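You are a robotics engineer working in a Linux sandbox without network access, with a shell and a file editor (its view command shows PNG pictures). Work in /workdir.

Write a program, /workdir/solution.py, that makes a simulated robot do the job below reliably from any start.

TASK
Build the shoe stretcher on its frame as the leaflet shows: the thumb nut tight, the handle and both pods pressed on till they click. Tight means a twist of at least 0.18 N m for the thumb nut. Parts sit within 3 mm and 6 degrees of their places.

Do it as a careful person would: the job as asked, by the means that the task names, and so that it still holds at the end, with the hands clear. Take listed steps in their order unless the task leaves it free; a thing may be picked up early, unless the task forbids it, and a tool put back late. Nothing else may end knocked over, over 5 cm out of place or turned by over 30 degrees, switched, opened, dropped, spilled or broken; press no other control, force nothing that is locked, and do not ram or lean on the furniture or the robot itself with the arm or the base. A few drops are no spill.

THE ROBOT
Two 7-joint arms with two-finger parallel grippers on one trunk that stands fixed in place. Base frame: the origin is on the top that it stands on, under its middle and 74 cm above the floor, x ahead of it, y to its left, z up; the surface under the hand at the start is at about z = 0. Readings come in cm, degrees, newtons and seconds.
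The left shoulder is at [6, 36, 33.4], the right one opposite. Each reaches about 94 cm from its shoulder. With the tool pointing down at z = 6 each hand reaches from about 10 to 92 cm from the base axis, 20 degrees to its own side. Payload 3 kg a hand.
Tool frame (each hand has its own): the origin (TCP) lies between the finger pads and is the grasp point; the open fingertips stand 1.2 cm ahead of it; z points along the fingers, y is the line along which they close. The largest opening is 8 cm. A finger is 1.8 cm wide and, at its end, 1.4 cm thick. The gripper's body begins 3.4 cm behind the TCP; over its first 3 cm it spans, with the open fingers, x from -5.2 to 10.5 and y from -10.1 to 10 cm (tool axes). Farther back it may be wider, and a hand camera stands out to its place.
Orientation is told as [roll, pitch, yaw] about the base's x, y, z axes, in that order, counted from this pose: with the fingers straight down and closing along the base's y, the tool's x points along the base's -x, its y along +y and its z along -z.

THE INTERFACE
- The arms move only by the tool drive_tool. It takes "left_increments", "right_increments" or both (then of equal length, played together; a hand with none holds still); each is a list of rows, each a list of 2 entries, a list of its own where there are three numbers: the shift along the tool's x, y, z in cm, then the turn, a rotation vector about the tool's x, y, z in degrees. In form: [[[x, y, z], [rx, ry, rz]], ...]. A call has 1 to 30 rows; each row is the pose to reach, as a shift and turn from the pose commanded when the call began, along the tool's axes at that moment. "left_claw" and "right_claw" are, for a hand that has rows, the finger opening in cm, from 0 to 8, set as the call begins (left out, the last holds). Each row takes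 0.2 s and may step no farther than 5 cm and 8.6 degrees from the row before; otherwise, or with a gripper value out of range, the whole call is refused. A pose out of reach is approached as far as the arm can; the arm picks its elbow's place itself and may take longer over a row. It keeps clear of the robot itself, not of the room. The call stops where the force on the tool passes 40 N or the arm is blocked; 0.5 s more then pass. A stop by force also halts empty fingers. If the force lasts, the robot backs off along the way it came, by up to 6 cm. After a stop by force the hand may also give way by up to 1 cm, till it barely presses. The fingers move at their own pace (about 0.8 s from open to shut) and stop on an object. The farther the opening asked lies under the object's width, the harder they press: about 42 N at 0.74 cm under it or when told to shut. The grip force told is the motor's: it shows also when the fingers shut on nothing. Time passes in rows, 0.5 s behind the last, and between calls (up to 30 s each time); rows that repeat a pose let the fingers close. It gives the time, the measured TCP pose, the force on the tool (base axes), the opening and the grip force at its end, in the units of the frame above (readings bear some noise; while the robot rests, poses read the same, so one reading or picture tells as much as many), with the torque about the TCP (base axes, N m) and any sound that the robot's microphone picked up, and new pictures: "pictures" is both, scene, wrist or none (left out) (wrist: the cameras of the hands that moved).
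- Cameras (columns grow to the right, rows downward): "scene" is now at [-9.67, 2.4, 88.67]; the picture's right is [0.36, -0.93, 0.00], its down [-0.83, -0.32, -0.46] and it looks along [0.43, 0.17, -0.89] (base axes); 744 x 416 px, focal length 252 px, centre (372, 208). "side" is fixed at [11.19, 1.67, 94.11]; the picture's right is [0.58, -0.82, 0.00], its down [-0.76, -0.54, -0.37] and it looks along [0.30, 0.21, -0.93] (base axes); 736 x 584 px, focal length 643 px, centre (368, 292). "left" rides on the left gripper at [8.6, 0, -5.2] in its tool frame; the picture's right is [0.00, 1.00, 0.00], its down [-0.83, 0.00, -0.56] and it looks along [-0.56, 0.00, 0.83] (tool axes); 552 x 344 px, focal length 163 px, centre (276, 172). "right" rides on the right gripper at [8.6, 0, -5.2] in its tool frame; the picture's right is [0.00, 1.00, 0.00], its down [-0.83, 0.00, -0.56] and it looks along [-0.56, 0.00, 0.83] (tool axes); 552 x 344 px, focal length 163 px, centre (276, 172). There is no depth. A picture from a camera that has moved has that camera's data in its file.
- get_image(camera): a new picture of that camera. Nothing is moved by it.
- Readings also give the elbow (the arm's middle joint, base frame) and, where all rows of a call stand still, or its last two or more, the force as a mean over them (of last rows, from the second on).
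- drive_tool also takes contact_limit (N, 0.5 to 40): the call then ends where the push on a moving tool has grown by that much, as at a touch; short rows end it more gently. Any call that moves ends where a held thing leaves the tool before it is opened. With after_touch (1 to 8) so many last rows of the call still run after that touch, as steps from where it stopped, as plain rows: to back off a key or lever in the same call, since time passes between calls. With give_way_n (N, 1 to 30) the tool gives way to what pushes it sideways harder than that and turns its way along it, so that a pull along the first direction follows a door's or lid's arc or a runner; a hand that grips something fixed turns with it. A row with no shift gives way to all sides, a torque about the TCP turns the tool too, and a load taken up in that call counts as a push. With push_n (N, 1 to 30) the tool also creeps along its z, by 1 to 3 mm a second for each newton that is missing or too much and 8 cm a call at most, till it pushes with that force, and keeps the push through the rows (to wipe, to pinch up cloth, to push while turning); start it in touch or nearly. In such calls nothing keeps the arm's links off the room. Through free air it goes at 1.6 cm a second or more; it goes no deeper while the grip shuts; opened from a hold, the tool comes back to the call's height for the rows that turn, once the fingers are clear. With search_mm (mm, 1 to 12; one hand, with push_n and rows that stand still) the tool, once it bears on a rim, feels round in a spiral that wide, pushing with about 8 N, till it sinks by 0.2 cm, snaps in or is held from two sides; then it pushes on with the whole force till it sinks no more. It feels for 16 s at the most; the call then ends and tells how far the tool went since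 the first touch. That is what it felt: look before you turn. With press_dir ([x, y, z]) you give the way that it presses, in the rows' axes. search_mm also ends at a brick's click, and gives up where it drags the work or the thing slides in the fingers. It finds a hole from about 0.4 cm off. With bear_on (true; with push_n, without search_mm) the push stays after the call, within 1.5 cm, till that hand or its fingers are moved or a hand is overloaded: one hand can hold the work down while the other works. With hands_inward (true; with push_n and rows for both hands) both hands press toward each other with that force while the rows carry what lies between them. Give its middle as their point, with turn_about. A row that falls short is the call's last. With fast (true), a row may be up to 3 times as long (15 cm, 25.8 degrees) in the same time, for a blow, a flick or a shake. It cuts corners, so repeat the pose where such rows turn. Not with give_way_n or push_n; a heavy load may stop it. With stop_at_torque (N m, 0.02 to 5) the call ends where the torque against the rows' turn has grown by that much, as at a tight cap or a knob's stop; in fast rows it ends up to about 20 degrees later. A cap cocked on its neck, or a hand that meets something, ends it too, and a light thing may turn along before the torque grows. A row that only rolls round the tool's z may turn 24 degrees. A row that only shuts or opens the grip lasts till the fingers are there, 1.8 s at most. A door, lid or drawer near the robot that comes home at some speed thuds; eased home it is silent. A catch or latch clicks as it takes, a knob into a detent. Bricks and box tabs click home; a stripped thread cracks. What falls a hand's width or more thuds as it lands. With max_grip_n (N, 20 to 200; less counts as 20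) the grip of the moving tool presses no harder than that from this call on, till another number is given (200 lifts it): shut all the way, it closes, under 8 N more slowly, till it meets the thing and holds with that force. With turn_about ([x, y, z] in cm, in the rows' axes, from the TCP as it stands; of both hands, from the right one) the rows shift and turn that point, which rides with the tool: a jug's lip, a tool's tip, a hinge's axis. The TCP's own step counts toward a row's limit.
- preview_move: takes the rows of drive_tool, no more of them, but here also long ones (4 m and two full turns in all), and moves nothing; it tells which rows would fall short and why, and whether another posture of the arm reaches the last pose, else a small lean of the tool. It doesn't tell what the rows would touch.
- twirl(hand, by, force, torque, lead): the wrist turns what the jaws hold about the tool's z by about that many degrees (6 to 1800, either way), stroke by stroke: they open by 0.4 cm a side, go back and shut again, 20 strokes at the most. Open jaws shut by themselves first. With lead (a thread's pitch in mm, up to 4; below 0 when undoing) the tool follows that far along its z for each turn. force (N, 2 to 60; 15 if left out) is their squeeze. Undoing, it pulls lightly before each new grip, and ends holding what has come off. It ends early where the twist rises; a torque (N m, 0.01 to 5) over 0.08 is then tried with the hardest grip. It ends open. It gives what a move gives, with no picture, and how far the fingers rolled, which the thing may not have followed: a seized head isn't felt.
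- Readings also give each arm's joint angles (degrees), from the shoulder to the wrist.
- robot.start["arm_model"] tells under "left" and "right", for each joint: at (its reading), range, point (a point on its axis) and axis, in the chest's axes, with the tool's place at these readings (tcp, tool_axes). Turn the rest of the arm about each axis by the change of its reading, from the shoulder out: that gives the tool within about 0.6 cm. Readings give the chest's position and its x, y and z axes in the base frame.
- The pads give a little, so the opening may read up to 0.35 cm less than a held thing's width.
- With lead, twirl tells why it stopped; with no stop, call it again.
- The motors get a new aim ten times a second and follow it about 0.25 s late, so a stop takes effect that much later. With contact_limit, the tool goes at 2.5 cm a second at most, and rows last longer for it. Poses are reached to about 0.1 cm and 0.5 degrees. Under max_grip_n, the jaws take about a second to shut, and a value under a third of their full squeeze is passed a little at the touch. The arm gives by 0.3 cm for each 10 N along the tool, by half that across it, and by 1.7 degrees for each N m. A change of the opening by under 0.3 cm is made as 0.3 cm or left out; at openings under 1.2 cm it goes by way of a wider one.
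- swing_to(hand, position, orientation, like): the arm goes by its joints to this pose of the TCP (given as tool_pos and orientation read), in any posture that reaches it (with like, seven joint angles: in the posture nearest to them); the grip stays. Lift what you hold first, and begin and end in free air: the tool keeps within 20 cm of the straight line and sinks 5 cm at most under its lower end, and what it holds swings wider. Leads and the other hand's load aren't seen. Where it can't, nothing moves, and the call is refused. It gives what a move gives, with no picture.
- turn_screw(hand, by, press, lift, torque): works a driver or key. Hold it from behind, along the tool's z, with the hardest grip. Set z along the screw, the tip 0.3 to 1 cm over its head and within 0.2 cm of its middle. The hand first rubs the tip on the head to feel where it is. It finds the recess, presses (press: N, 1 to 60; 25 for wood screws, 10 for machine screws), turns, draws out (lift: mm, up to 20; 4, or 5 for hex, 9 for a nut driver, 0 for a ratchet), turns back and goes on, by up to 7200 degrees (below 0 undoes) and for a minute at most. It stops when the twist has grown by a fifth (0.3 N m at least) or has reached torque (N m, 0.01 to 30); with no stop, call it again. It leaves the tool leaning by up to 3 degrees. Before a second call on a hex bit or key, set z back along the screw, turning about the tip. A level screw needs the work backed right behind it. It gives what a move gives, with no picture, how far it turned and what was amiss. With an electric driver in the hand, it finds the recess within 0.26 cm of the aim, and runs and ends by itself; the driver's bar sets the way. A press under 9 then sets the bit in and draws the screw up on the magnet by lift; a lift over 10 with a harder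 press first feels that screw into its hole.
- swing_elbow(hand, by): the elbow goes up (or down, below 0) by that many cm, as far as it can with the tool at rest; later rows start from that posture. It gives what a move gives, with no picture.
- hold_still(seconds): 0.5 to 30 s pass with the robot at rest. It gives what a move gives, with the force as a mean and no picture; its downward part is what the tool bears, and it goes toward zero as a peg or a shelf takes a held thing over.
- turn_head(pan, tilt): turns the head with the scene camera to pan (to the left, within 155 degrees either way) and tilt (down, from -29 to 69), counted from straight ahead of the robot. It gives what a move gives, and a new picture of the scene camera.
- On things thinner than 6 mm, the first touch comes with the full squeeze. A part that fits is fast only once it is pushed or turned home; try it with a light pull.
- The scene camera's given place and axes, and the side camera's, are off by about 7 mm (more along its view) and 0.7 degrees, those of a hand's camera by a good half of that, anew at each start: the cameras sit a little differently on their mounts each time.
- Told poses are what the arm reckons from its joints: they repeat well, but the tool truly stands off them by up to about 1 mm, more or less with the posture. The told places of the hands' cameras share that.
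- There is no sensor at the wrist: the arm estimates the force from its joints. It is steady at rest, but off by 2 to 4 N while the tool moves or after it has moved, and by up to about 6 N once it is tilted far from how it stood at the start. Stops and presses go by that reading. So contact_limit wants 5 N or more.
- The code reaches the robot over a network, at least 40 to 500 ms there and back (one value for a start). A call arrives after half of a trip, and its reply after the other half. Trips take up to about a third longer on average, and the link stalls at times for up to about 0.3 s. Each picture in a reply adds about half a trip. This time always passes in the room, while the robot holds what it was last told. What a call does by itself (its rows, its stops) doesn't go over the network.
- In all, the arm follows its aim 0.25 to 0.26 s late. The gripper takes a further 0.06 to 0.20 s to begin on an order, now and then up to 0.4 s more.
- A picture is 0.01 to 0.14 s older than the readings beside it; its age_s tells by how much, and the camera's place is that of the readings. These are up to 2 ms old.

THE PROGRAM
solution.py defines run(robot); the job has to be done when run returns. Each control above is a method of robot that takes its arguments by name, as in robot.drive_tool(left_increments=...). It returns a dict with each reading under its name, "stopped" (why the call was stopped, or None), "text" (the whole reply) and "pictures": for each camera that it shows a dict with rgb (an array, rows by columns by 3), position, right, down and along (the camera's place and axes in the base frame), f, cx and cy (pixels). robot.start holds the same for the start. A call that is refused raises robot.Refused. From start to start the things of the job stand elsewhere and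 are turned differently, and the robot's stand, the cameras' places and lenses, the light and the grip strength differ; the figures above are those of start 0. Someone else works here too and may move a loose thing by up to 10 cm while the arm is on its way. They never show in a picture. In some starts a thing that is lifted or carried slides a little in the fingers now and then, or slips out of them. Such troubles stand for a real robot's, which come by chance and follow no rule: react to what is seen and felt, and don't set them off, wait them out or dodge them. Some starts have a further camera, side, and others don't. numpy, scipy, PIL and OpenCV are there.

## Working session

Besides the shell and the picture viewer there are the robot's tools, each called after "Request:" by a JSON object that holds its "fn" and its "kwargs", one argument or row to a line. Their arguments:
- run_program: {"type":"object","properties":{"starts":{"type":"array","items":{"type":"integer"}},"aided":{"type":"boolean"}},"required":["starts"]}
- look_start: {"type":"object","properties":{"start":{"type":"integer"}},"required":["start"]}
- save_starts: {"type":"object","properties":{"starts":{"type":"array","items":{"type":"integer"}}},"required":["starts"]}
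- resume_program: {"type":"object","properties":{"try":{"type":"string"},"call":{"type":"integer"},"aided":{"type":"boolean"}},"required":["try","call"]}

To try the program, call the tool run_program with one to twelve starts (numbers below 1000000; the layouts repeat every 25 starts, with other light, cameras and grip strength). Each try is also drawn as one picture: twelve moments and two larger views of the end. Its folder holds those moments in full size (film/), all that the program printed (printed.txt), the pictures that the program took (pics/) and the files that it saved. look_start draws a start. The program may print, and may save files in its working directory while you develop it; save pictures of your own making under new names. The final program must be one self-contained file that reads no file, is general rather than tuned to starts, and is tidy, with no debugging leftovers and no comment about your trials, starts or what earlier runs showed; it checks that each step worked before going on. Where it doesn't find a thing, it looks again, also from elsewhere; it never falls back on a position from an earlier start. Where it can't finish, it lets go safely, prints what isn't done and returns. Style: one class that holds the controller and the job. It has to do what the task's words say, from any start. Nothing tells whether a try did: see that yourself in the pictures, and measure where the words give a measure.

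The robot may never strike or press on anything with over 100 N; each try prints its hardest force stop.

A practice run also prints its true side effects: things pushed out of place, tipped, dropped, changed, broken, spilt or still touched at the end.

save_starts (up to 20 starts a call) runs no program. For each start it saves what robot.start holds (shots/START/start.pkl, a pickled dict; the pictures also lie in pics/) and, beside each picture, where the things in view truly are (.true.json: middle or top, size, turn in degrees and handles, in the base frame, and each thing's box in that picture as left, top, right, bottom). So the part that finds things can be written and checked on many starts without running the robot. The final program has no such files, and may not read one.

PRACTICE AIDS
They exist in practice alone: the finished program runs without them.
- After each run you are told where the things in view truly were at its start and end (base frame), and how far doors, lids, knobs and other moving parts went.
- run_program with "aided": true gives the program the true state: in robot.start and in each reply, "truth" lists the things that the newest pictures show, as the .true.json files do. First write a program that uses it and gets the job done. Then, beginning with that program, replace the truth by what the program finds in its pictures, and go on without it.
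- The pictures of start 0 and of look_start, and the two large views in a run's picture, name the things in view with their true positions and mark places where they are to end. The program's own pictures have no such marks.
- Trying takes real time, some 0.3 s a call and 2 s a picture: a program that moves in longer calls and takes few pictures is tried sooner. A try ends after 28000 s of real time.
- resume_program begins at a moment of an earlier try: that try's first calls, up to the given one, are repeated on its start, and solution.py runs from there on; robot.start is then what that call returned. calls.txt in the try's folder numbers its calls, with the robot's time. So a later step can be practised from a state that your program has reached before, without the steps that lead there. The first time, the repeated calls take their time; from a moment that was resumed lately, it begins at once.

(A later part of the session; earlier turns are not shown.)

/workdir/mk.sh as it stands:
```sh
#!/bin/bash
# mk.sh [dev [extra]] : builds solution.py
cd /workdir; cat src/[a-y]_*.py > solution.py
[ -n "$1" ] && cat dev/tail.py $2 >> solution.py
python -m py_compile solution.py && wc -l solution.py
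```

```bash
cd /workdir && cat src/d_vision.py src/g_see.py
```

```text
# ---------------------------------------------------------------- pictures

PALM_ROW = 286
NOTHING = np.zeros((0, 3, 3))

# Ranges of brightness, warmth (red against blue) and purple (both against green), as logarithms against the table top.
PAINTS = {
    "wood": [(-2, 2), (0.07, 0.42), (-0.12, 0.08)],
    "steel": [(-0.9, 2), (-0.6, -0.17), (0, 0.25)],
    "white": [(-0.35, 2), (-0.5, -0.12), (0, 0.2)],
    "black": [(-3, -0.05), (-0.7, -0.2), (0.02, 0.28)],
    "brass": [(-2, 2), (0.2, 1.5), (-1, -0.14)],
    "blue": [(-2, 2), (-2, -0.62), (0.1, 0.6)],
    "red": [(-3, 1), (0.1, 2), (0.4, 2)],
}


def camera_pose(picture):
    T = pose(picture["position"])
    T[:3, :3] = Rotation.from_matrix(np.transpose([picture[k] for k in ("right", "down", "along")])).as_matrix()
    return T


def project(view, points):
    local = (points - view.camera[:3, 3]) @ view.camera[:3, :3]
    return view.centre + view.f * local[..., :2] / np.maximum(local[..., 2:], 1)


def sample(image, pixels, method=cv2.INTER_LINEAR):
    """Values at any array of pixels; zero outside of the picture."""
    flat = pixels.reshape(-1, 2).astype(np.float32)
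    rows = np.resize(flat, (len(flat) // 256 + 1, 256, 2))
    values = cv2.remap(image, rows, None, method).reshape(-1, *image.shape[2:])
    return values[:len(flat)].reshape(pixels.shape[:-1] + image.shape[2:])


def fingers(opening):
    """The two fingers as solids in the tool frame."""
    levels = ((1.15, 0.9, 0, 1.6), (-0.6, 0.95, 0, 1.7), (-2.4, 1.1, 0.7, 2.9), (-3.4, 1.1, 0.7, 2.9))
    return [np.array([box(-x, x, side * (opening / 2 + inner), side * (opening / 2 + outer), z, z)[0]
                      for z, x, inner, outer in levels]) for side in (-1, 1)]


def tints(image):
    red, green, blue = cv2.split(np.log(cv2.GaussianBlur(image, (0, 0), 0.8) + 12))
    light = (red + green + blue) / 3
    tint = cv2.merge([light, red - blue + 0.12 * light, red + blue - 2 * green])
    middle = tint[:215:4, 60:-60:4].reshape(-1, 3)
    low, high = np.percentile(middle[:, 1], [40, 80])
    return tint - np.median(middle[(middle[:, 1] >= low) & (middle[:, 1] <= high)], 0)


def ridges(tint):
    """For each pixel, how clearly an edge runs near it, as a vector of the doubled angle of its normal."""
    dx, dy = (cv2.Sobel(tint, -1, *order, scale=1 / 8) * np.float32([1, 1.5, 1.5]) for order in ((1, 0), (0, 1)))
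    doubled = np.dstack([(dx * dx - dy * dy).sum(2), (2 * dx * dy).sum(2)])
    return cv2.GaussianBlur(doubled / (norm(doubled, axis=2, keepdims=True) + 0.04 ** 2), (0, 0), 1.3)


def paint_map(view, paint):
    """For each pixel, how well it fits a paint and whether it is free. Washed-out pixels tell nothing about the pale paints."""
    if paint not in view.paints:
        low, high = np.float32(PAINTS[paint]).T
        inside = np.minimum(view.tint - low, high - view.tint) / np.float32([0.5, 0.1, 0.08])
        fits = np.clip(inside + 0.5, 0, 1).prod(2)
        if paint not in ("black", "blue", "red"):
            fits = np.maximum(fits, np.clip((view.image.max(2) - 238) / 25, 0, 0.5))
        view.paints[paint] = np.dstack([fits * view.free, view.free])
    return view.paints[paint]


def make_view(picture, tool, opening, mount):
    image = picture["rgb"].astype(np.float32)
    solids = [carry(tool, rings) for rings in fingers(opening)]
    view = Record(image=image, tint=tints(image), paints={}, tool=tool, camera=tool @ mount, f=picture["f"],
                  centre=np.array([picture["cx"], picture["cy"]]) - 0.5,
                  fingers=np.concatenate([faces(rings)[0] for rings in solids]))
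    free = np.zeros(image.shape[:2], np.uint8)
    free[:PALM_ROW] = 1
    for rings in solids:
        cv2.fillConvexPoly(free, cv2.convexHull(project(view, rings.reshape(-1, 3)).astype(np.int32)), 0)
    view.free = cv2.erode(free, np.ones((5, 5), np.uint8)).astype(np.float32)
    view.ridges = np.dstack([ridges(view.tint) * view.free[..., None], view.free])
    return view


def worth(view, points):
    """How much a picture tells about points: nothing where they are covered or far off."""
    distance = norm(points - view.camera[:3, 3], axis=-1)
    return sample(view.free, project(view, points)) * np.clip((58 - distance) / 40, 0, 1) ** 2


# ---------------------------------------------------------------- measuring a pose

def drawn(edges, eye):
    """Which edge samples show as an outline or a crease, from one eye or from rows of them (the thing's axes)."""
    eye = np.float32(np.insert(eye, 3, 1, axis=-1) / norm(eye - edges.point.mean(0), axis=-1, keepdims=True))
    left, right = eye @ edges.left, eye @ edges.right
    return (left * right < 0) | (np.minimum(left, right) > edges.least)


def hidden(eye, points, triangles, slack):
    """Which points lie more than slack behind a triangle."""
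    corners = (triangles - eye).astype(np.float32)
    normal = np.cross(corners[:, 1] - corners[:, 0], corners[:, 2] - corners[:, 0])
    depth = (normal * corners[:, 0]).sum(1)
    corners, normal, depth = corners[depth < 0], normal[depth < 0], depth[depth < 0]
    ray = points - eye
    ray = (ray * (1 - slack / norm(ray, axis=1))[:, None]).astype(np.float32)
    hit = ray @ normal.T < depth
    for i in range(3):
        hit &= ray @ np.cross(corners[:, i], corners[:, i - 2]).T < 0
    return hit.any(1)


def edge_near(view, pixels, normal, reach):
    """How far along the normals the likeliest edges lie, each within its reach, and their contrast."""
    steps = np.arange(-reach.max(initial=2) - 1, reach.max(initial=2) + 1.01, 0.5)
    beside = normal[:, ::-1] * (1, -1) * np.array([-0.8, 0, 0.8])[:, None, None]
    profile = sample(view.image, (pixels + beside)[:, :, None] + steps[:, None] * normal[:, None], cv2.INTER_CUBIC).mean(0)
    change = profile[:, 2:] - profile[:, :-2]
    slope = np.sqrt((change ** 2).mean(2) + 4 * change.var(2))
    peak = (slope[:, 1:-1] >= slope[:, :-2]) & (slope[:, 1:-1] > slope[:, 2:])
    peak &= np.abs(steps[2:-2]) <= reach[:, None]
    merit = peak * np.sqrt(slope[:, 1:-1]) * np.exp(-0.5 * (steps[2:-2] / (0.8 * reach[:, None])) ** 2)
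    best, rows = merit.argmax(1), np.arange(len(pixels))
    before, top, after = (slope[rows, best + k] for k in range(3))
    offset = steps[best + 2] + 0.5 * np.clip(0.5 * (before - after) / (before - 2 * top + after - 1e-9), -0.5, 0.5)
    return offset, peak.any(1) * top / (profile.mean((1, 2)) + 25)


def match(shape, T, view, covers, reach):
    """Pairs a thing's edges with those of a picture; reach is in cm at the thing."""
    edges, eye = shape.fine, view.camera[:3, 3]
    index = np.flatnonzero(drawn(edges, carry(inv(T), eye)))
    points = carry(T, edges.point[index])
    pixels = project(view, points)
    depth = (points - eye) @ view.camera[:3, 2]
    tangent = (project(view, points + 0.05 * edges.tangent[index] @ T[:3, :3].T) - pixels) / 0.05
    length = norm(tangent, axis=1) * edges.length[index]
    keep = (pixels > 5).all(1) & (pixels < (view.image.shape[1] - 6, PALM_ROW)).all(1) & (depth > 2) & (length > 0.3)
    keep[keep] = ~hidden(eye, points[keep], carry(T, shape.triangles), np.where(edges.is_rim[index[keep]], 1.3, 0.25))
    corners = project(view, covers)
    covers = covers[(corners.max(1) > pixels.min(0, initial=999)).all(1) & (corners.min(1) < pixels.max(0, initial=0)).all(1)]
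    keep[keep] = ~hidden(eye, points[keep], np.concatenate([view.fingers, covers]), 0.15)
    points, pixels, depth, normal = points[keep], pixels[keep], depth[keep], unit(tangent[keep])[:, ::-1] * (1, -1)
    span = np.round(np.clip(reach * view.f / np.maximum(depth, 5), 2, 16))
    offset, contrast = edge_near(view, pixels, normal, span)
    slope = np.c_[view.f * normal, -(normal * (pixels - view.centre)).sum(1)] / depth[:, None]
    return Record(points=points, pixels=pixels, slope=slope @ view.camera[:3, :3].T, offset=offset,
                  length=np.minimum(length[keep], 4) / 4, sure=np.minimum(contrast / 0.09, 1) ** 2,
                  tolerance=span / 4)


def joined(matches):
    return Record(**{key: np.concatenate([vars(m)[key] for m in matches]) for key in vars(matches[0])})


def rates(found, frame):
    """Pixels that matched edges move for each cm and degree of a step in the given frame."""
    slope = found.slope @ frame[:3, :3]
    return np.c_[slope, np.radians(np.cross(carry(inv(frame), found.points), slope))]


def best_step(J, found, pull, spread):
    """Robust least squares with a prior that lies at pull."""
    step = np.zeros(len(spread))
    for power in (1, 1, 1, 2, 2, 2):
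        weight = found.length * found.sure / (1 + ((found.offset - J @ step) / found.tolerance) ** 2) ** power
        step = np.linalg.solve((J.T * weight) @ J + np.diag(spread ** -2.0), (J.T * weight) @ found.offset + pull / spread ** 2)
    return step


def correction(things, views, spread, reaches, pivot):
    """The motion that fits things (shape, pose, covers) to the pictures. Spread: its likely size in the axes of the pivot."""
    total = np.eye(4)
    for reach in reaches:
        motion = pivot @ total @ inv(pivot)
        found = joined([match(shape, motion @ T, view, covers, reach) for (shape, T, covers), view in product(things, views)])
        total = nudge(best_step(rates(found, pivot), found, -step_of(total), np.array(spread, float))) @ total
    return pivot @ total @ inv(pivot)


def refine(shape, T, views, covers, spread, reaches, pivot=None):
    pivot = pose(carry(T, shape.centre)) if pivot is None else pivot
    return correction([(shape, T, covers)], views, spread, reaches, pivot) @ T


def support(shape, T, views, covers):
    """The share of a thing's edges that the pictures bear out."""
    found = joined([match(shape, T, view, covers, 0.3) for view in views])
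    return (found.length * found.sure * np.exp(-found.offset ** 2 / 2)).sum() / (found.length.sum() + 1)


def adjust(frame, views, mount, told, reaches):
    """Fits the frame's pose and the camera's mount together; also tells how well they fit."""
    level = at_height(pose(frame[:3, 3], yaw=heading(frame)), 0)
    for reach in (*reaches, None):
        for view in views:
            view.camera = view.tool @ mount
        if reach is None:
            return support(SHAPES["frame"], frame, views, NOTHING), frame, mount
        matches = [match(SHAPES["frame"], frame, view, NOTHING, reach) for view in views]
        found = joined(matches)
        J = np.c_[rates(found, frame), -np.concatenate([rates(m, view.camera) for m, view in zip(matches, views)])]
        step = best_step(J, found, np.r_[step_of(inv(frame) @ level), step_of(inv(mount) @ told)],
                         np.array([3, 3, 0.02, 0.1, 0.1, 10, 0.4, 0.4, 0.6, 0.4, 0.4, 0.4]))
        frame, mount = frame @ nudge(step[:6]), mount @ nudge(step[6:])


def calibrate(frame, views, told):
    """The fit, the frame's pose and the camera's true mount, from pictures of the frame from several sides."""
    near = sorted(views, key=lambda view: norm(view.tool[:3, 3] - frame[:3, 3]))[:3]
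    fits = [adjust(frame @ pose((u, v, 0)), near, told, told, (0.8, 0.6, 0.4, 0.3, 0.2))
            for u, v in product((-0.55, 0, 0.55), repeat=2)]
    _, frame, mount = max(fits, key=lambda fit: fit[0])
    return adjust(frame, views, mount, told, (0.4, 0.3, 0.2, 0.2, 0.15, 0.15))


# ---------------------------------------------------------------- finding a thing

def likeness(shape, poses, views):
    """How well the three best pictures of each of many poses show a thing there: shares for its edges and its paint."""
    edges = shape.coarse
    weights = np.array([worth(view, poses[:, :3, :3] @ shape.centre + poses[:, :3, 3]) for view in views])
    weights *= weights >= np.sort(weights, 0)[-3:][0]
    sums = np.zeros((2 + 2 * len(shape.coats), len(poses)))
    for view, weight in zip(views, weights):
        rows = np.flatnonzero(weight)
        seen = (inv(view.camera) @ poses[rows])[:, :3].astype(np.float32)
        eye = -np.einsum("nji,nj->ni", seen[..., :3], seen[..., 3])

        def pixels(points, shown):
            points = np.c_[points, np.ones(len(points))].astype(np.float32)
            x, y, z = ((seen[:, axis] @ points.T).ravel()[shown] for axis in range(3))
            return np.stack([x, y], 1) * (view.f / np.maximum(z, 1))[:, None] + np.float32(view.centre)

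        def add(slot, shown, count, values):
            sums[slot, rows] += weight[rows] * np.bincount(shown // count, values, len(rows))

        shown, count = np.flatnonzero(drawn(edges, eye)), len(edges.point)
        at = pixels(edges.point, shown)
        x, y = (pixels(edges.point + edges.tangent * edges.length[:, None] / 10, shown) - at).T
        length = np.hypot(x, y) + 1e-6
        across, diagonal, free = sample(view.ridges, at).T
        add(0, shown, count, ((y * y - x * x) * across - 2 * x * y * diagonal) / length)
        add(1, shown, count, length * free)
        for k, (paint, (points, normals)) in enumerate(shape.coats.items(), 1):
            shown = np.flatnonzero(unit(eye - shape.centre) @ normals.T > 0.3)
            for slot, values in enumerate(sample(paint_map(view, paint), pixels(points, shown)).T):
                add(2 * k + slot, shown, len(points), values)
    shares = sums[::2] / (sums[1::2] + 0.1 * sums[1::2].max(1, keepdims=True) + 1e-6)
    return shares[0], shares[1:].mean(0)


def turned_about(poses, point, turns, shifts):
    """Rows of poses, each turned about a point of the thing and shifted, both in the base frame's axes."""
    moved = poses.copy()
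    moved[:, :3, :3] = Rotation.from_rotvec(turns, degrees=True).as_matrix() @ poses[:, :3, :3]
    moved[:, :3, 3] += (poses[:, :3, :3] - moved[:, :3, :3]) @ point + shifts
    return moved


def leaders(poses, merit, count, cell):
    """The best poses, no two of them alike."""
    order = np.argsort(-merit)
    keys = np.round(np.c_[poses[:, :3, 3] / cell, 1.5 * poses[:, :3, 0]][order])
    return order[np.sort(np.unique(keys, axis=0, return_index=True)[1])[:count]]


def guesses(shape, stances, views, area, loose, rng):
    """Likely poses of a thing that stands in an area (two corners) as in one of the stances, give or take loose."""
    paint, (points, _) = list(shape.coats.items())[-1]
    core, around = points.mean(0), (int(6 * np.ptp(points, axis=0).max()) | 1,) * 2
    spots = np.mgrid[area[0][0]:area[1][0]:0.4, area[0][1]:area[1][1]:0.4].transpose(1, 2, 0)
    heights = np.round(stances[:, 2, :3] @ core + stances[:, 2, 3], 0 if len(stances) > 9 else 1)
    poses = []
    for height in np.unique(heights):
        places = np.insert(spots, 2, height, axis=2)
        weights = [worth(view, places) for view in views]
        heat = sum(w * sample(paint_map(view, paint), project(view, places))[..., 0] for w, view in zip(weights, views))
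        heat /= sum(weights) + 0.05
        heat = np.maximum(heat - cv2.blur(heat, around), 0.02).ravel() ** 3
        count = int(3000 * np.mean(heights == height) * (1 + loose)) + 1
        chosen = rng.choice(stances[heights == height], count)
        shifts = rng.choice(places.reshape(-1, 3), count, p=heat / heat.sum()) - chosen[:, :3, :3] @ core - chosen[:, :3, 3]
        poses.append(turned_about(chosen, core, np.outer(rng.uniform(-180, 180, count), (0, 0, 1)), shifts * (1, 1, 0)))
    poses = np.concatenate(poses)
    for scale in (1, 0.7, 0.5, 0.35, 0.25):
        best = leaders(poses, sum(likeness(shape, poses, views)), int(90 * scale ** 2 * (1 + loose)), 1.5)
        kept = np.repeat(poses[best], int(12 / scale), 0)
        noise = scale * rng.normal(size=(len(kept), 6)) * rng.uniform(0, 1.3, (len(kept), 1))
        turns = noise[:, 3:] * (loose, loose, 1) * np.minimum(90 / shape.radius, 40)
        poses = turned_about(kept, core, turns, noise[:, :3] * (1, 1, loose) * (0.4 + 0.06 * shape.radius))
    return poses[leaders(poses, sum(likeness(shape, poses, views)), 4, 1.5)]

# ---------------------------------------------------------------- telling where the parts are

FOUND = 1.7
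STILL_THERE = 1.3


def covers_of(world, name, point):
    """The triangles of the other things near a point."""
    return np.concatenate([NOTHING] + [carry(T, SHAPES[other].triangles) for other, T in world.items() if other != name
                                       and norm(carry(T, SHAPES[other].centre) - point) < SHAPES[other].radius + 14])


def best_views(views, point, count=4):
    ranked = sorted(views, key=lambda view: -worth(view, point))[:count]
    return [view for view in ranked if worth(view, point) > 0] or ranked[:1]


def merit(shape, T, views, covers):
    """How well the pictures show a thing at a pose: over FOUND where it is there, 3 at the very most."""
    return support(shape, T, views, covers) + np.sum(likeness(shape, T[None], views))


def levelled(T, before, after):
    """T turned by the least angle that takes one direction of the base frame to another."""
    axis = np.cross(before, after)
    turned = nudge(np.r_[0, 0, 0, unit(axis) * np.degrees(np.arctan2(norm(axis), before @ after))]) @ T
    turned[:3, 3] = T[:3, 3]
    return turned


def stance_near(name, T):
    """The way of standing or lying that is like T, or None."""
    for stance, turned in product(PARTS[name].stances, T @ PARTS[name].alike):
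        up = turned[:3, :3] @ stance[2, :3]
        if up[2] > np.cos(np.radians(11)) and abs(turned[2, 3] - stance[2, 3]) < 0.4:
            return at_height(levelled(turned, up, UP), stance[2, 3])
    return None


def sighting(name, candidates, views, world):
    """The best fit from candidate poses, and its merit. The winner is also tried turned round, as it may look alike."""
    shape = SHAPES[name]

    def fitted(T):
        centre = carry(T, shape.centre)
        near, covers = best_views(views, centre), covers_of(world, name, centre)
        standing = stance_near(name, T) if name in PARTS else T
        spread = (1, 1, 0.5, 15, 15, 20) if standing is None else (1, 1, 0.03, 0.5, 0.5, 20)
        T = refine(shape, T if standing is None else standing, near, covers, spread, (0.5, 0.3, 0.2, 0.15))
        return merit(shape, T, near, covers), T

    best = max(map(fitted, candidates), key=lambda fit: fit[0])
    centre = carry(best[1], shape.centre)
    turns = [pose(centre, yaw=yaw) @ pose(-centre) @ best[1] for yaw in LOOKALIKE_TURNS.get(name, ())]
    return max([best, *map(fitted, turns)], key=lambda fit: fit[0])


LOOKALIKE_TURNS = {"frame": (180,), "heel": (90, 180, 270), "yoke": (60, 120, 180, 240, 300), "handle": (180,),
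                   "white pod": range(60, 360, 60), "blue pod": range(60, 360, 60)}


def nearest_seat(name, T, frame):
    """The seat of a part; a round part keeps the spin that it has at T."""
    seats = frame @ PARTS[name].seat @ PARTS[name].alike
    seat = min(seats, key=lambda seat: apart(seat, T)[1])
    return seat if len(seats) == 1 else shifted(levelled(T, T[:3, 0], seat[:3, 0]), seat[:3, 3] - T[:3, 3])


def way_of(name, world):
    return world["frame"][:3, :3] @ PARTS[name].way


def lag(name, T, seat, way):
    """How far the leading point of a part at T still is from its seat."""
    return (carry(seat, PARTS[name].lead) - carry(T, PARTS[name].lead)) @ way


def engaged(name, world):
    """Whether a part is on its pins or in its hole, however far."""
    item, T, way = PARTS[name], world[name], way_of(name, world)
    seat = nearest_seat(name, T, world["frame"])
    miss = carry(seat, item.lead) - carry(T, item.lead)
    return -0.5 < miss @ way < item.gate and norm(np.cross(miss, way)) < 0.4 and apart(T, seat)[1] < 15


def assembly_seen(world, mounted, view):
    """The pose of the frame in one picture, told by the frame and all that is mounted on it, if enough of them shows."""
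    things = [(SHAPES[name], world[name], covers_of(world, name, carry(world[name], SHAPES[name].centre)))
              for name in ("frame", *mounted)]
    found = joined([match(shape, T, view, covers, 0.25) for shape, T, covers in things])
    trust = np.clip((found.length * found.sure).sum() / 120, 0.1, 1)
    return correction(things, [view], trust * np.repeat([0.1, 0.2], 3), (0.25, 0.15, 0.15), view.tool) @ world["frame"]


def best_fit(name, starts, view, world, spread, pivot):
    """The support and the pose of the best fit of a part to one picture. The first of the starts is the likeliest."""
    shape, covers = SHAPES[name], covers_of(world, name, starts[0][:3, 3])
    fits = [refine(shape, start, [view], covers, spread, (0.4, 0.3, 0.2, 0.15, 0.15), pivot) for start in starts]
    scores = [support(shape, fit, [view], covers) - 0.05 * bool(k) for k, fit in enumerate(fits)]
    return max(scores), fits[np.argmax(scores)]


def held_seen(name, T, world, view):
    """The support and the pose of a held part that may have slid or tipped since it was at T."""
    changes = [pose((0, 0, slide)) for slide in (0, 0.4, -0.4, 0.8)]
    changes += [pose(pitch=7 * side) for side in (-1, 1) if SHAPES[name].radius > 2.2]
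    changes += [pose((0.3 * side, 0, 0)) for side in (-1, 1) if name in HALVES]
    starts = [view.tool @ change @ inv(view.tool) @ T for change in changes]
    return best_fit(name, starts, view, world, (0.08, 0.05, 0.2, 1.5, 4, 1.5), view.tool)


def seated_seen(name, seat, world, view):
    """The support and the pose of a part that should be on its seat, or on the way there."""
    way = way_of(name, world)
    starts = [shifted(seat, -way * gap) for gap in np.arange(0, PARTS[name].gate + 0.2, 0.45)]
    lead = pose(carry(seat, PARTS[name].lead))
    return best_fit(name, starts, view, world, np.r_[0.05 + 0.25 * np.abs(way), 1.5, 1.5, 1.5], lead)
```

```bash
cd /workdir && cat src/b_shapes.py; cat dev/mock.py; cat dev/tail.py; cat dev/mockall.sh; ls dev runs | head -200
```

```text
# ---------------------------------------------------------------- meshes

def lathe(profile, at=(0, 0, 0), sides=16):
    """Rings round z from pairs of radius and height."""
    angle = np.arange(sides) * 2 * np.pi / sides
    return np.array([np.c_[r * np.cos(angle), r * np.sin(angle), np.full(sides, z)] for r, z in profile]) + at


def along_x(rings):
    return rings[..., [2, 0, 1]]


def prism(outline, low, high):
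    return np.array([np.c_[outline, np.full(len(outline), z)] for z in (low, high)], float)


def box(x0, x1, y0, y1, z0, z1):
    return prism([(x0, y0), (x1, y0), (x1, y1), (x0, y1)], z0, z1)


def mirrored(xs, ys):
    return np.r_[np.c_[xs, ys], np.c_[xs, np.negative(ys)][::-1]]


def rim(x, y, z, radius, slope=(0, 0)):
    """The mouth of a hole that opens upward."""
    ring = lathe([(radius, 0)])[0]
    ring[:, 2] = ring[:, :2] @ slope
    return ring + (x, y, z)


def faces(rings):
    """Triangles of a closed stack of rings, and its edges, each with its ends and the normals on both sides."""
    ends = [np.broadcast_to(ring.mean(0), ring.shape)[None] for ring in (rings[0], rings[-1])]
    grid = np.concatenate([ends[0], rings, ends[1]])
    turn = np.roll(grid, -1, 1)
    area = np.cross(turn[1:] - grid[:-1], grid[1:] - turn[:-1])
    out = 1 if (area * grid[1:]).sum() > 0 else -1
    normal = out * unit(area)
    triangles = [np.stack(corners[::out], 2).reshape(-1, 3, 3)
                 for corners in ((grid[:-1], turn[:-1], turn[1:]), (grid[:-1], turn[1:], grid[1:]))]
    edges = [np.stack(edge, 2).reshape(-1, 4, 3)
             for edge in ((grid[1:-1], turn[1:-1], normal[:-1], normal[1:]),
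                          (grid[1:-2], grid[2:-1], normal[1:-1], np.roll(normal, 1, 1)[1:-1]))]
    return np.concatenate(triangles), np.concatenate(edges)


def edge_samples(edges, is_rim, spacing):
    """Points along edges, with the planes on both sides and how squarely both must face an eye to show a crease."""
    length = norm(edges[:, 1] - edges[:, 0], axis=1)
    count = np.ceil(length / spacing - 1e-3).astype(int)
    share = np.concatenate([(np.arange(n) + 0.5) / n for n in count if n])[:, None]
    start, end, left, right = np.repeat(edges, count, 0).transpose(1, 0, 2)
    point, is_rim = start + share * (end - start), np.repeat(is_rim, count)
    planes = [np.float32(np.c_[normal, -(normal * point).sum(1)].T) for normal in (left, right)]
    return Record(point=point, tangent=unit(end - start), length=np.repeat(length / np.maximum(count, 1), count),
                  left=planes[0], right=planes[1], is_rim=is_rim,
                  least=np.float32(np.select([is_rim, (left * right).sum(1) < 0.55], [0.3, 0.1], 9)))


def skin(triangles, spacing):
    """Points spread evenly over triangles, and their normals."""
    area = np.cross(triangles[:, 1] - triangles[:, 0], triangles[:, 2] - triangles[:, 0])
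    total = np.cumsum(norm(area, axis=1)) / 2
    which = np.searchsorted(total, np.arange(spacing ** 2 / 2, total[-1], spacing ** 2))
    a, b = np.outer([0.7548776662, 0.5698402910], np.arange(len(which))) % 1
    a, b = np.where(a + b > 1, [1 - a, 1 - b], [a, b])
    return np.einsum("in,nij->nj", [1 - a - b, a, b], triangles[which]), unit(area[which])


def mesh(painted, rims=(), bulk=()):
    """A thing made of solids, listed by paint. Bulk hides things and is in the way, but is not matched."""
    solids = [(paint, *faces(rings)) for paint, group in painted.items() for rings in group]
    edges = [solid[2] for solid in solids]
    plain = sum(map(len, edges))
    for ring in rims:
        turn = np.roll(ring, -1, 0)
        normal = np.broadcast_to(unit(np.cross(ring - ring.mean(0), turn - ring).sum(0)), ring.shape)
        edges.append(np.stack([ring, turn, normal, normal], 1))
    edges = np.concatenate(edges)
    is_rim = np.arange(len(edges)) >= plain
    triangles = np.concatenate([solid[1] for solid in solids] + [faces(rings)[0] for rings in bulk])
    triangles = triangles[norm(np.cross(*np.diff(triangles, axis=1).transpose(1, 0, 2)), axis=1) > 1e-6]
    low, high = triangles.min((0, 1)), triangles.max((0, 1))
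    size = norm(high - low)
    coats = {paint: skin(np.concatenate([s[1] for s in solids if s[0] == paint]), 0.3 * size ** 0.55) for paint in painted}
    fine = edge_samples(edges, is_rim, 0.35)
    return Record(triangles=triangles, fine=fine, coarse=edge_samples(edges, is_rim, 0.5 + size / 16), coats=coats,
                  cloud=np.r_[skin(triangles, 0.16)[0], fine.point], hull=np.r_[skin(triangles, 0.7)[0], fine.point[fine.least < 1]],
                  centre=(low + high) / 2, half=(high - low) / 2, radius=size / 2)


# ---------------------------------------------------------------- the things of the job

def toe_half(side, socket):
    """x runs toward the toe, y from the inner face. The sections are quarters of rounded ovals, cut off at the top."""
    top = 4.4
    xs = np.array([-6.99, -5.8, -4.27, -3, -1.7, -0.8, 0.3, 1.8, 3.2, 4.5, 5.6, 6.4, 6.97])
    heights = [6.41, 5.83, 5.48, 4.97, 4.44, 3.96, 3.49, 3.07, 2.76, 2.53, 2.34, 2.08, 1.7]
    widths = [2.37, 2.45, 2.95, 3.31, 3.64, 3.79, 3.8, 3.67, 3.46, 2.92, 2.3, 1.57, 0.76]
    setbacks = [0, 0, 0, 0.14, 0.28, 0.34, 0.37, 0.36, 0.34, 0.25, 0.11, 0, 0]
    powers = 2 / np.interp(xs, [-7, -1.7, 2], [2.21, 2.45, 2.8])
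    chamfers = np.interp(xs, [-7, -4.27], [0.7, 0])
    rings = []
    for x, height, width, setback, power, inner in zip(xs, heights, widths, setbacks, powers, chamfers):
        angle = np.linspace(0, min(np.arcsin(min(top / height, 1) ** (1 / power)), 1.35), 8)
        rings.append(np.c_[np.full(10, x), side * np.r_[inner, width * np.cos(angle) ** power, inner + setback],
                           np.r_[0, height * np.sin(angle) ** power, min(height, top)]])
    rims = [rim(-4.44, side * 1.18, top, 0.33), rim(4.16, side * 0.89, 2.54, 0.32, (-0.18, -0.14 * side)), rim(*socket, 0.28)]
    return mesh({"wood": [np.array(rings)]}, rims)


def heel_block():
    bottom = mirrored([2.83, 0.98, -0.52, -1.66, -2.41, -2.69], [2.81, 2.83, 2.7, 2.18, 1.36, 0.42])
    top = mirrored([2.85, 1.11, -0.27, -1.3, -1.88, -2.16], [2.32, 2.4, 2.3, 1.89, 1.25, 0.48])
    body = np.array([np.c_[bottom, np.zeros(12)], np.c_[top, np.full(12, 4.4)]])
    slot = np.array([(2.84, -0.5, 0), (2.84, 0.5, 0), (2.84, 0.5, 2.9), (2.84, -0.5, 2.9)])
    return mesh({"wood": [body]}, [rim(0.05, y, 4.4, 0.32) for y in (-1.3, 1.3)] + [slot])


def stretcher_frame():
    """x runs toward the toe; the origin lies on the table under the middle of the plate."""
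    def pin(x, y, top, radius=0.275):
        return lathe([(radius, 1.4), (radius, top - 0.2), (0.1, top)], (x, y, 0), 12)

    steel = [box(-11.55, 11.55, -2.08, 2.08, 1.1, 1.4), pin(4.12, 0, 6.9, 0.29)]
    tray = [box(-12.8, 12.8, -3.3, 3.3, 0, 1)]
    for side in (-1, 1):
        steel += [pin(-7.28, 1.3 * side, 5.6), pin(1.92, 1.6 * side, 6.3), pin(10.5, 1.3 * side, 3.1)]
        tray += [box(-10.65, 10.65, 2.15 * side, 3.3 * side, 1, 1.38), box(11.6 * side, 12.8 * side, -2.95, 2.95, 1, 1.38)]
    for x in (-11.18, -2.27):
        prong = np.array([(0.45, 3.4), (1.09, 3.4), (1.09, 4.8), (0.69, 4.8), (0.45, 4.35)])
        steel += [box(x - 0.3, x + 0.3, -1.09, 1.09, 1.4, 3.4)]
        steel += [along_x(prism(prong * (side, 1), x - 0.3, x + 0.3)) for side in (-1, 1)]
    return mesh({"steel": steel}, bulk=tray)


def cone_spindle():
    shaft = [(0.24, -8.35), (0.39, -8.1), (0.39, 3.55), (0.79, 3.55), (0.79, 3.85), (0.39, 3.85),
             (0.39, 4.67), (0.79, 4.67), (0.79, 5), (0.39, 5), (0.39, 5.5)]
    return mesh({"steel": [along_x(lathe(shaft))], "brass": [along_x(lathe([(0.94, 5.5), (0.98, 5.76), (0.29, 8.45)]))]})


def round_part(paint, profile, bores=(), bulk=()):
    """x runs the way that the part is pushed on. Bores: pairs of radius and x."""
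    rims = [along_x(rim(0, 0, x, radius))[::int(np.sign(x))] for radius, x in bores]
    return mesh({paint: [along_x(lathe(profile, sides=20))]}, rims, bulk)


POD = [(0.15, -1.14), (0.46, -1.05), (0.68, -0.86), (0.8, -0.57), (0.79, 0.27), (0.25, 0.27), (0.25, 1), (0.13, 1.16)]
SOCKETS = {"white pod": (0.95, 2.08, 2.7), "blue pod": (1.96, -2.08, 2.4)}
SHAPES = {
    "frame": stretcher_frame(),
    "left half": toe_half(1, SOCKETS["white pod"]),
    "right half": toe_half(-1, SOCKETS["blue pod"]),
    "spindle": cone_spindle(),
    "heel": heel_block(),
    "yoke": mesh({"steel": [prism(mirrored([-1.91, -0.52, 1.93], [2.24, 2.26, 0.69]), -0.15, 0.15)]},
                 [rim(-1.14, 1.6, 0.15, 0.325), rim(-1.14, -1.6, 0.15, 0.325), rim(1.06, 0, 0.15, 0.34)]),
    "nut": round_part("brass", [(1.28, -0.7), (1.26, 0.28)], [(0.3, -0.7)], [along_x(lathe([(0.7, 0.28), (0.7, 0.7)]))]),
    "wheel": round_part("red", [(1.92, -0.7), (1.92, 0.7)], [(0.45, -0.7), (0.45, 0.7)]),
    "handle": round_part("black", [(0.5, -2.31), (0.92, -2.16), (1.15, -1.98), (1.23, -1.75), (1.23, 2.33)], [(0.41, 2.33)]),
    "white pod": round_part("white", POD),
    "blue pod": round_part("blue", POD),
    "rest": mesh({"wood": [box(-16.7, 9.4, -2.6, 2.6, 0, 0.4), box(-14.5, -12.1, -1.6, 1.6, 0.4, 2.1)]
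                  + [box(*span, -0.8, 0.8, 0.4, 2.3) for span in ((-6.6, -5.6), (1.9, 2.9), (6.4, 7.2))]}),
    "board": mesh({"wood": [box(-8.9, 16.1, -3, 3, 0, 0.4), box(-7.5, -5.3, -1.3, 1.3, 0.4, 2), box(-1, 0.6, -0.8, 0.8, 0.4, 1.6)]
                   + [lathe([(0.7, 0.4), (0.7, 2.1)], (x, 0, 0)) for x in (9.6, 14.2)]}),
}
"""Kinematic dry run of the job on true layouts, without vision."""
exec(open('/workdir/dev/t_plan.py').read().split("if __name__")[0])
class Robot:
    class Refused(Exception): pass
    def __init__(s): s.q={h:np.array([S[h+'_joint angles']]) for h in ('left','right')}; s.arm=dict(zip(s.q,arms)); s.o={h:8 for h in s.q}; s.w=0; s.n=0; s.swings=0; s.start=S; s.short=0
    def read(s,**k):
        for h in s.q:
            T=forward(s.arm[h],s.q[h])[0][0]
            k.update({h+'_tool_pos':T[:3,3],h+'_orientation':Rotation.from_matrix((T@DOWN)[:3,:3]).as_euler('xyz',degrees=True),h+'_joint angles':s.q[h][0],h+'_opening':s.o[h],h+'_ft_force':[0,0,0]})
        return {'stopped':None,'heard':'snap','text':'torque asked',**k}
    def drive_tool(s,**k):
        h='left' if 'left_increments' in k else 'right'
        s.n+=1; T=forward(s.arm[h],s.q[h])[0][0]; last=np.zeros(6)
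        if h+'_claw' in k: s.o[h]=max(k[h+'_claw'],s.w); s.w=0
        for r in k[h+'_increments']:
            d,a=apart(nudge(last),nudge(np.ravel(r))); last=np.ravel(r); assert d<=5 and a<=8.6,(d,a)
            q,ok=inverse(s.arm[h],T@nudge(last),s.q[h],12)
            if not ok[0]: s.short+=1; return s.read(**{'out of reach':1})
            s.q[h]=q
        return s.read()
    def swing_to(s,hand,like,**k): s.q[hand]=np.array([like]); s.swings+=1; return s.read()
    def twirl(s,hand,**k): s.o[hand]+=.8; return s.read()
class Dry(Fitter):
    def look(s): return None
    def survey(s):
        s.world=dict(s.true); s.lost=set(); s.arm=s.arms[1]; s.move(forward(s.arm,np.array([PARKED['right']]))[0][0]); s.arm=s.arms[0]; s.move(tool_pose((36,22,30)))
        if norm(s.world['frame'][:2,3]-s.arms[1].base)>75: s.arms.pop()
    def travel(s,goal,ahead=(),*a,**k):
        try: Fitter.travel(s,goal,ahead,*a,**k)
        except RuntimeError:
            if len(sys.argv)>2:
                g=s.ground(); tops,least=arrivals(s.arm,g,goal,ahead,a[1] if len(a)>1 else s.joints)
                builtins.print('FAIL',sys._getframe(1).f_code.co_name,s.arm.hand,'held',bool(s.held),s.joints.round(),s.tool[:3,3],'->',goal[:3,3],ori(goal),'tops',tops[:2].round().tolist(),least[:2],'swings',len(list(islice(swings(s.arm,g,s.joints[0],tops,least),3))),'short',s.robot.short)
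            raise
    def find(s,name): s.lost.discard(name)
    def pick(s,name,move): s.robot.width=move.grip.width; s.notes.append((name[:2] if move.arm.hand=='left' else name[:2].upper())+('' if move.mounting else '*')+'%.0f'%move.cost); s.hovering=True; Fitter.pick(s,name,move)
    def set_fingers(s,o):
        if o==0 and getattr(s,'hovering',0): s.robot.w=s.robot.width; s.hovering=False
        Fitter.set_fingers(s,o)
    def measure(s):
        n=s.held.name; T=s.world[n]=s.tool@s.held.pose
        return T,nearest_seat(n,T,s.world['frame'])
    def check(s,n): s.world[n]=nearest_seat(n,s.world[n],s.world['frame']); return 0
def sighting(name,c,v,w): return 2.5,c[0]
def best_fit(name,c,*a): return 1,c[0]
import builtins
for k in eval(sys.argv[1]):
    r=Robot(); me=Dry(r); me.true=layout(k); me.notes=[]; t=time.time()
    def print(*a):
        m=' '.join(map(str,a)).replace('Trying again: ',''); me.notes.append('!'+m[:26]+'!')
        if 'no way to take' in m or me.notes.count(me.notes[-1])>2: raise KeyError
    try: me.work()
    except (KeyError,RuntimeError): pass
    builtins.print(k,' '.join(me.notes)[:400],'| calls',r.n,'swings',r.swings,'short',r.short,'%.0fs'%(time.time()-t),flush=True)


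# ======================= development tail (never in the final file)
import pickle as _pk, time as _tm, traceback as _tb, builtins as _bi
np.set_printoptions(precision=2, suppress=True, linewidth=220)
_TN = {'left toe half':'left half','right toe half':'right half','heel block':'heel','cone spindle':'spindle','knurled wheel':'wheel','yoke plate':'yoke','thumb nut':'nut','stretcher handle':'handle','white bunion pod':'white pod','blue bunion pod':'blue pod','stretcher frame':'frame','spindle rest':'rest','fittings board':'board'}
_D = Record(n=0, clock=0, truth={}, f=None, looks=[], me=None, texts=[])
def _log(*a):
    if _D.f is None: _D.f = open('log.txt', 'w')
    _bi.print('%3d %5.0f' % (_D.n, _D.clock), *a, file=_D.f, flush=True)
def print(*a):
    _log('!!', *a); _bi.print(_D.n, *a)
def _ori(T): return ','.join('%d' % round(x) for x in Rotation.from_matrix((T @ DOWN)[:3, :3]).as_euler('xyz', degrees=True))
def _tr(name):
    t = _D.truth.get(name)
    return '' if not t else 'TRUE@%d %s' % (t[0], ' '.join(str(v) for k, v in t[1].items() if k in ('centre', 'yaw', 'tilt')))
class _Robot:
    def __init__(s, r): s.r = r; s.start = r.start; s.Refused = r.Refused
    def __getattr__(s, k):
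        def f(**kw):
            _D.n += 1
            try: l = getattr(s.r, k)(**kw)
            except s.Refused as e: _log(k, 'REFUSED', str(e)[:200]); raise
            T = l.get('truth') or []
            for t in (T['things'] if isinstance(T, dict) else T):
                if t['name'] in _TN: _D.truth[_TN[t['name']]] = (_D.n, t)
            if 'left_tool_pos' in l:
                _D.clock = l['clock']
                extra = {a: str(v)[:150] for a, v in l.items() if not (a.startswith(('left_', 'right_', 'chest', 'head', 'stopped in')) or a in ('text', 'pictures', 'truth', 'clock', 'stopped', 'stops so far') or 'joints allow' in a)}
                h = kw.get('hand') or ('right' if 'right_increments' in kw else 'left')
                o = {a: (len(v) if 'incr' in a else np.round(v, 1).tolist() if not isinstance(v, str) else v) for a, v in kw.items() if a not in ('hand', 'position', 'orientation', 'like')}
                _log('  .', h[0].upper(), k[:5], ' '.join('%s=%s' % (a.replace(h + '_', '')[:4], v) for a, v in o.items()), '>', l[h + '_tool_pos'], l[h + '_orientation'], 'F', l[h + '_ft_force'], 'o', l[h + '_opening'], 'q', ' '.join('%d' % x for x in l[h + '_joint angles']), 'STOP ' + l['stopped'][:90] if l['stopped'] else '', extra or '')
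                _D.texts.append((_D.n, l['text']))
            return l
        return f
def _wrap(name, after):
    own = hasattr(Fitter, name)
    old = getattr(Fitter, name) if own else globals()[name]
    def new(*a, **k):
        t = _tm.process_time(); r = old(*a, **k); after(r, _tm.process_time() - t, *a, **k); return r
    setattr(Fitter, name, new) if own else globals().__setitem__(name, new)
def _mv(r, t, chain, name, *a): _log('PLAN', name, r and '%s c%.1f take %s %s put %s %s w%.1f n%d' % (r.arm.hand + (' mount' if r.mounting else ' stage'), r.cost, r.take[:3, 3], _ori(r.take), r.put[:3, 3], _ori(r.put), r.grip.width, len(r.path)), '%.1fs' % t)
_wrap('next_move', _mv); _wrap('early_move', _mv)
_wrap('sighting', lambda r, t, name, c, v, w: _log('SEE', name, '%.2f' % r[0], carry(r[1], SHAPES[name].centre), 'hd %.0f up %s' % (heading(r[1]), r[1][2, :3]), len(v), _tr(name)))
_wrap('look', lambda r, t, me: _D.looks.append(dict(n=_D.n, tool=r.tool, opening=me.opening, mount=me.arm.mount, hand=me.arm.hand, world=dict(me.world), held=me.held and dict(vars(me.held)), truth={k: v[1] for k, v in _D.truth.items() if v[0] == _D.n})))
def _meas(r, t, me):
    T, seat = r; n = me.held.name; way = way_of(n, me.world); L = PARTS[n].lead; miss = carry(seat, L) - carry(T, L)
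    fr = carry(seat, L) - carry(nearest_seat(n, T, me.world['frame']), L)
    _log('MEAS', n, 's%.2f' % me.held.support, 'slid', step_of(me.held.pose @ me.held.grip.tool).round(2), 'miss', miss, step_of(seat @ inv(T))[3:].round(1), 'fr', fr, 'c', carry(T, SHAPES[n].centre), _tr(n))
_wrap('measure', _meas)
_wrap('seated_seen', lambda r, t, name, seat, w, v: _log('SEAT', name, 's%.2f' % r[0], 'off', carry(r[1], PARTS[name].lead) - carry(seat, PARTS[name].lead), step_of(r[1] @ inv(seat))[3:].round(1), _tr(name)))
_run = run
def run(robot):
    try: (_main if '_main' in globals() else _run)(_Robot(robot))
    except Exception: _log(_tb.format_exc()); _bi.print(_tb.format_exc()[-120:])
    finally:
        _log('END cpu %.0f' % _tm.process_time()); _pk.dump(_D.looks, open('looks.pkl', 'wb')); _pk.dump(_D.texts, open('texts.pkl', 'wb'))
cd /workdir; export OMP_NUM_THREADS=1
timeout 570 python dev/mock.py "${1:-range(0,25)}[0::2]" > /tmp/m1.txt 2>&1 &
timeout 570 python dev/mock.py "${1:-range(0,25)}[1::2]" > /tmp/m2.txt 2>&1; wait; cat /tmp/m1.txt /tmp/m2.txt | sort -n | cut -c1-260
dev:
ba.py
base.py
db.pk
ed.py
ex2.py
g_half.py
g_lathe.py
g_rest.py
g_toe.py
geo.py
gfit.py
half3.pk
layouts.py
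lg.sh
lib.py
lint.py
m.py
mock.py
mockall.sh
ms.sh
rect.py
t_asm.py
t_cal.py
t_col.py
t_dbg.py
t_dbg2.py
t_dbg3.py
t_find.py
t_fing.py
t_fit.py
t_held.py
t_hover.py
t_ik.py
t_kin.py
t_map.py
t_near.py
t_nut.py
t_plan.py
t_slide.py
t_which.py
tail.py
toe.pk
toe2.pk
tri.py
v_look.py
v_raw.py
v_true.py
x_grip.py
x_noise.py
x_park.py
x_search.py

runs:
003_start6
004_start0
005_start0
007_start0
008_start20
009_start0
010_start0
011_start0
012_start0
013_start0
014_start0
015_start0
016_start0
017_start2
018_start0
019_start101
019_start103
019_start106
019_start107
019_start109
019_start113
019_start114
019_start116
019_start117
019_start120
019_start123
019_start124
020_start1
020_start10
020_start12
020_start18
020_start21
020_start6
023_start19
023_start3
024_start1
024_start10
024_start12
024_start19
024_start2
024_start8
025_start12
026_start2
027_start1
027_start10
027_start12
027_start19
027_start2
027_start8
028_start0
028_start1
028_start12
028_start19
028_start2
028_start5
029_start5
```

```bash
cd /workdir && ./mk.sh && cat dev/t_plan.py && cat dev/lib.py && cat dev/lg.sh dev/ms.sh && cat dev/layouts.py | head -40; ls shots
```

```text
1589 solution.py
exec(open('/workdir/dev/lib.py').read())
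from layouts import A
S=pickle.load(open('/workdir/shots/0/start.pkl','rb')); arms=[arm_of(S,h) for h in ('left','right')]
def layout(s):
    W={TN[k]:true_pose(TN[k],t) for k,t in A[s].items() if k in TN}
    if 'frame' not in W: W['frame']=pose((36.5,(lambda y:y if y>0 else y+55)(A[s]['leaflet']['centre'][1]-2.2),0),yaw=-90)
    W['rest']=at_height(W['spindle'],0); W['board']=at_height(W['yoke'],0); W['wheel']=W['board']@pose((-6.4,0,3.4))
    return W
def desc(m): return '%.1f'%m.cost+(' [%s > %s n%d]'%(ori(m.take),ori(m.put),len(m.path)) if V else '')
def ori(T): return ','.join('%d'%round(x) for x in Rotation.from_matrix((T@DOWN)[:3,:3]).as_euler('xyz',degrees=True))
if __name__=='__main__':
  V=len(sys.argv)>2
  for s in eval(sys.argv[1]):
    W=layout(s); o=[]; t=time.time()
    for n in ('heel','nut','white pod','blue pod'):
        m=early_move(arms,n,W)
        if m: W[n]=m.end; o.append(n[:2]+' EARLY '+desc(m))
    for n in PARTS:
        m=next_move(arms,n,W)
        if m and not m.mounting: W[n]=m.end; o.append(n[:2]+' ST '+desc(m)); m=next_move(arms,n,W)
        else: o.append(n[:2]+' '+(desc(m) if m else 'XXX'))
        W[n]=seat_of(n,W)
    print(s,'|'.join(o),'%.0fs'%(time.time()-t),flush=True)
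import sys,pickle,glob,time,json
import numpy as np,cv2
sys.path.insert(0,'/workdir/dev')
for _f in sorted(glob.glob('/workdir/src/[a-y]_*.py')):
    exec(compile(open(_f).read(),_f,'exec'),globals())
np.set_printoptions(precision=2,suppress=True,linewidth=200)
TN={'left toe half':'left half','right toe half':'right half','heel block':'heel','cone spindle':'spindle','knurled wheel':'wheel','yoke plate':'yoke','thumb nut':'nut','stretcher handle':'handle','white bunion pod':'white pod','blue bunion pod':'blue pod','stretcher frame':'frame'}
def true_pose(n,t):
    c,y=t['centre'],t['yaw']
    if n=='frame': return pose((c[0],c[1],0),yaw=y)
    if 'half' in n: return pose(c,yaw=y)@pose((0,-1.9 if n[0]=='l' else 1.9,-2.2))
    if n=='heel': return pose(c,yaw=y)@pose((-.07,0,-2.2))
    if n=='yoke': return pose(c,yaw=y)
    if n=='nut': return pose(c,pitch=90)
    return pose(c,yaw=y+180)
def truths(V):
    out={}
    for p,d,T in V:
        for t in (T['things'] if isinstance(T,dict) else T):
            if t['name'] in TN: out[TN[t['name']]]=true_pose(TN[t['name']],t)
    return out
def grid(ims,n):
    h=max(i.shape[0] for i in ims); w=max(i.shape[1] for i in ims)
    ims=[cv2.copyMakeBorder(i,0,h-i.shape[0],0,w-i.shape[1],cv2.BORDER_CONSTANT) for i in ims]
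    while len(ims)%n: ims.append(ims[0]*0)
    return np.vstack([np.hstack(ims[i:i+n]) for i in range(0,len(ims),n)])
def load_survey(f):
    V,start,scene=pickle.load(open(f,'rb'))
    tools=[tool_pose(d['left_tool_pos'],*d['left_orientation']) for p,d,t in V]
    mount=inv(tools[0])@camera_pose(V[0][0])
    return [make_view(p,T,d['left_opening'],mount) for (p,d,t),T in zip(V,tools)],mount,truths(V)
def crop(view,items,size=220,covers=None,pad=8):
    ms=[match(SHAPES[n],T,view,NOTHING if covers is None else covers,.3) for n,T in items]; uv=ms[0].pixels
    if len(uv)<3: return np.zeros((size,size,3),np.uint8)
    lo=np.maximum(uv.min(0).astype(int)-pad,0); hi=uv.max(0).astype(int)+pad
    im=view.image[lo[1]:hi[1],lo[0]:hi[0],::-1]; k=size/max(im.shape[:2]); im=cv2.resize(np.clip(im*max(1,110/im.mean()),0,255).astype(np.uint8),None,fx=k,fy=k,interpolation=cv2.INTER_CUBIC)
    for m in ms:
        for p,w,o in zip(m.pixels,m.sure,m.offset): cv2.circle(im,tuple(np.round(((p-lo+.5)*k-.5)*8).astype(int)),7,(0,255,0) if w>.4 and abs(o)<1 else (255,0,255),-1,cv2.LINE_AA,3)
    return np.ascontiguousarray(im[::-1,::-1])
def load_run(d):
    """All looks of a run: records with picture, tool, opening, mount, world, held, truth."""
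    L=pickle.load(open(d+'/looks.pkl','rb')); fs=[f for f in sorted(glob.glob(d+'/pics/*_left.png')+glob.glob(d+'/pics/*_right.png'),key=lambda f:int(f.split('/')[-1].split('_')[0])) if int(f.split('/')[-1].split('_')[0])]
    out=[]
    for l,f in zip(L,fs):
        p=json.load(open(f[:-3]+'json')); p['rgb']=cv2.imread(f)[...,::-1]; out.append(Record(pic=p,file=f,**l))
    return out
def view_of(l,mount=None): return make_view(l.pic,l.tool,l.opening,l.mount if mount is None else mount)
def surveys():
    for f in sorted(glob.glob('/workdir/runs/019*/survey.pkl')):
        v,m,t=load_survey(f); yield f.split('/')[3],v,m,t
    for d in sorted(glob.glob('/workdir/runs/020*')):
        L=load_run(d)[:10]; t={}
        for l in L: t.update({n:true_pose(n,x) for n,x in l.truth.items() if n in TN.values()})
        yield d.split('/')[3],[view_of(l) for l in L],L[0].mount,t
#!/bin/bash
# lg.sh run from to : log lines in a call range
awk -v a=$2 -v b=$3 '$1>=a && $1<=b' /workdir/runs/$1/log.txt | grep -v "get_i" | sed -e 's/ drive incr=/ /; s/stopped in row/r/; s/the commanded pose is now.*//; s/, /,/g; s/  */ /g' | cut -c1-${4:-215}
#!/bin/bash
# ms.sh run from to [width]: measurements and contacts only
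/workdir/dev/lg.sh $1 $2 $3 300 | sed -e 's/ q [-0-9 ]*//; s/STOP r \([0-9]*\) ([a-z ]*):/STOP\1/; s/the force on the tool changed by as much as was asked.*//; s/TRUE@[0-9]*/T/; s/\[ /[/g; s/ \]/]/g; s/\b0\././g' | awk '/MEAS|SEAT|SEE|PLAN|cont|push|heard|twirl|STOP|claw=.0? |!!/' | cut -c1-${4:-165}
import json,glob,pickle,os
names={'left toe half':'LT','right toe half':'RT','heel block':'heel','cone spindle':'sp','knurled wheel':'wh','yoke plate':'yk','thumb nut':'nut','stretcher handle':'hd','white bunion pod':'W','blue bunion pod':'B','stretcher frame':'fr','fittings board':'bd'}
A={s:{} for s in range(25)}
for g in glob.glob('/workdir/shots/*/pics/*.true.json'):
    s=int(g.split('/')[3])%25
    d=json.load(open(g)); d=d['things'] if isinstance(d,dict) else d
    for t in d: A[s][t['name']]=t
if __name__=='__main__':
  for s,T in A.items():
    fy=T['stretcher frame']['centre'][1] if 'stretcher frame' in T else round(T['leaflet']['centre'][1]-2.2,1) if 'leaflet' in T else 0
    print(s,'fy',fy,' '.join(f"{v}({T[k]['centre'][0]:.0f},{T[k]['centre'][1]-fy:.0f},{T[k].get('yaw',0):.0f})" if k in T else v+'?' for k,v in names.items() if v not in('fr','bd')))
0
1
10
100040
10038
1035
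11
12
13
131
14
15
16
17
18
19
2
20
20039
2036
21
22
23
232
24
25
26
27
28
29
3
333
4
434
5
500041
5037
6
7
8
9
900042
900043
900044
999999
```

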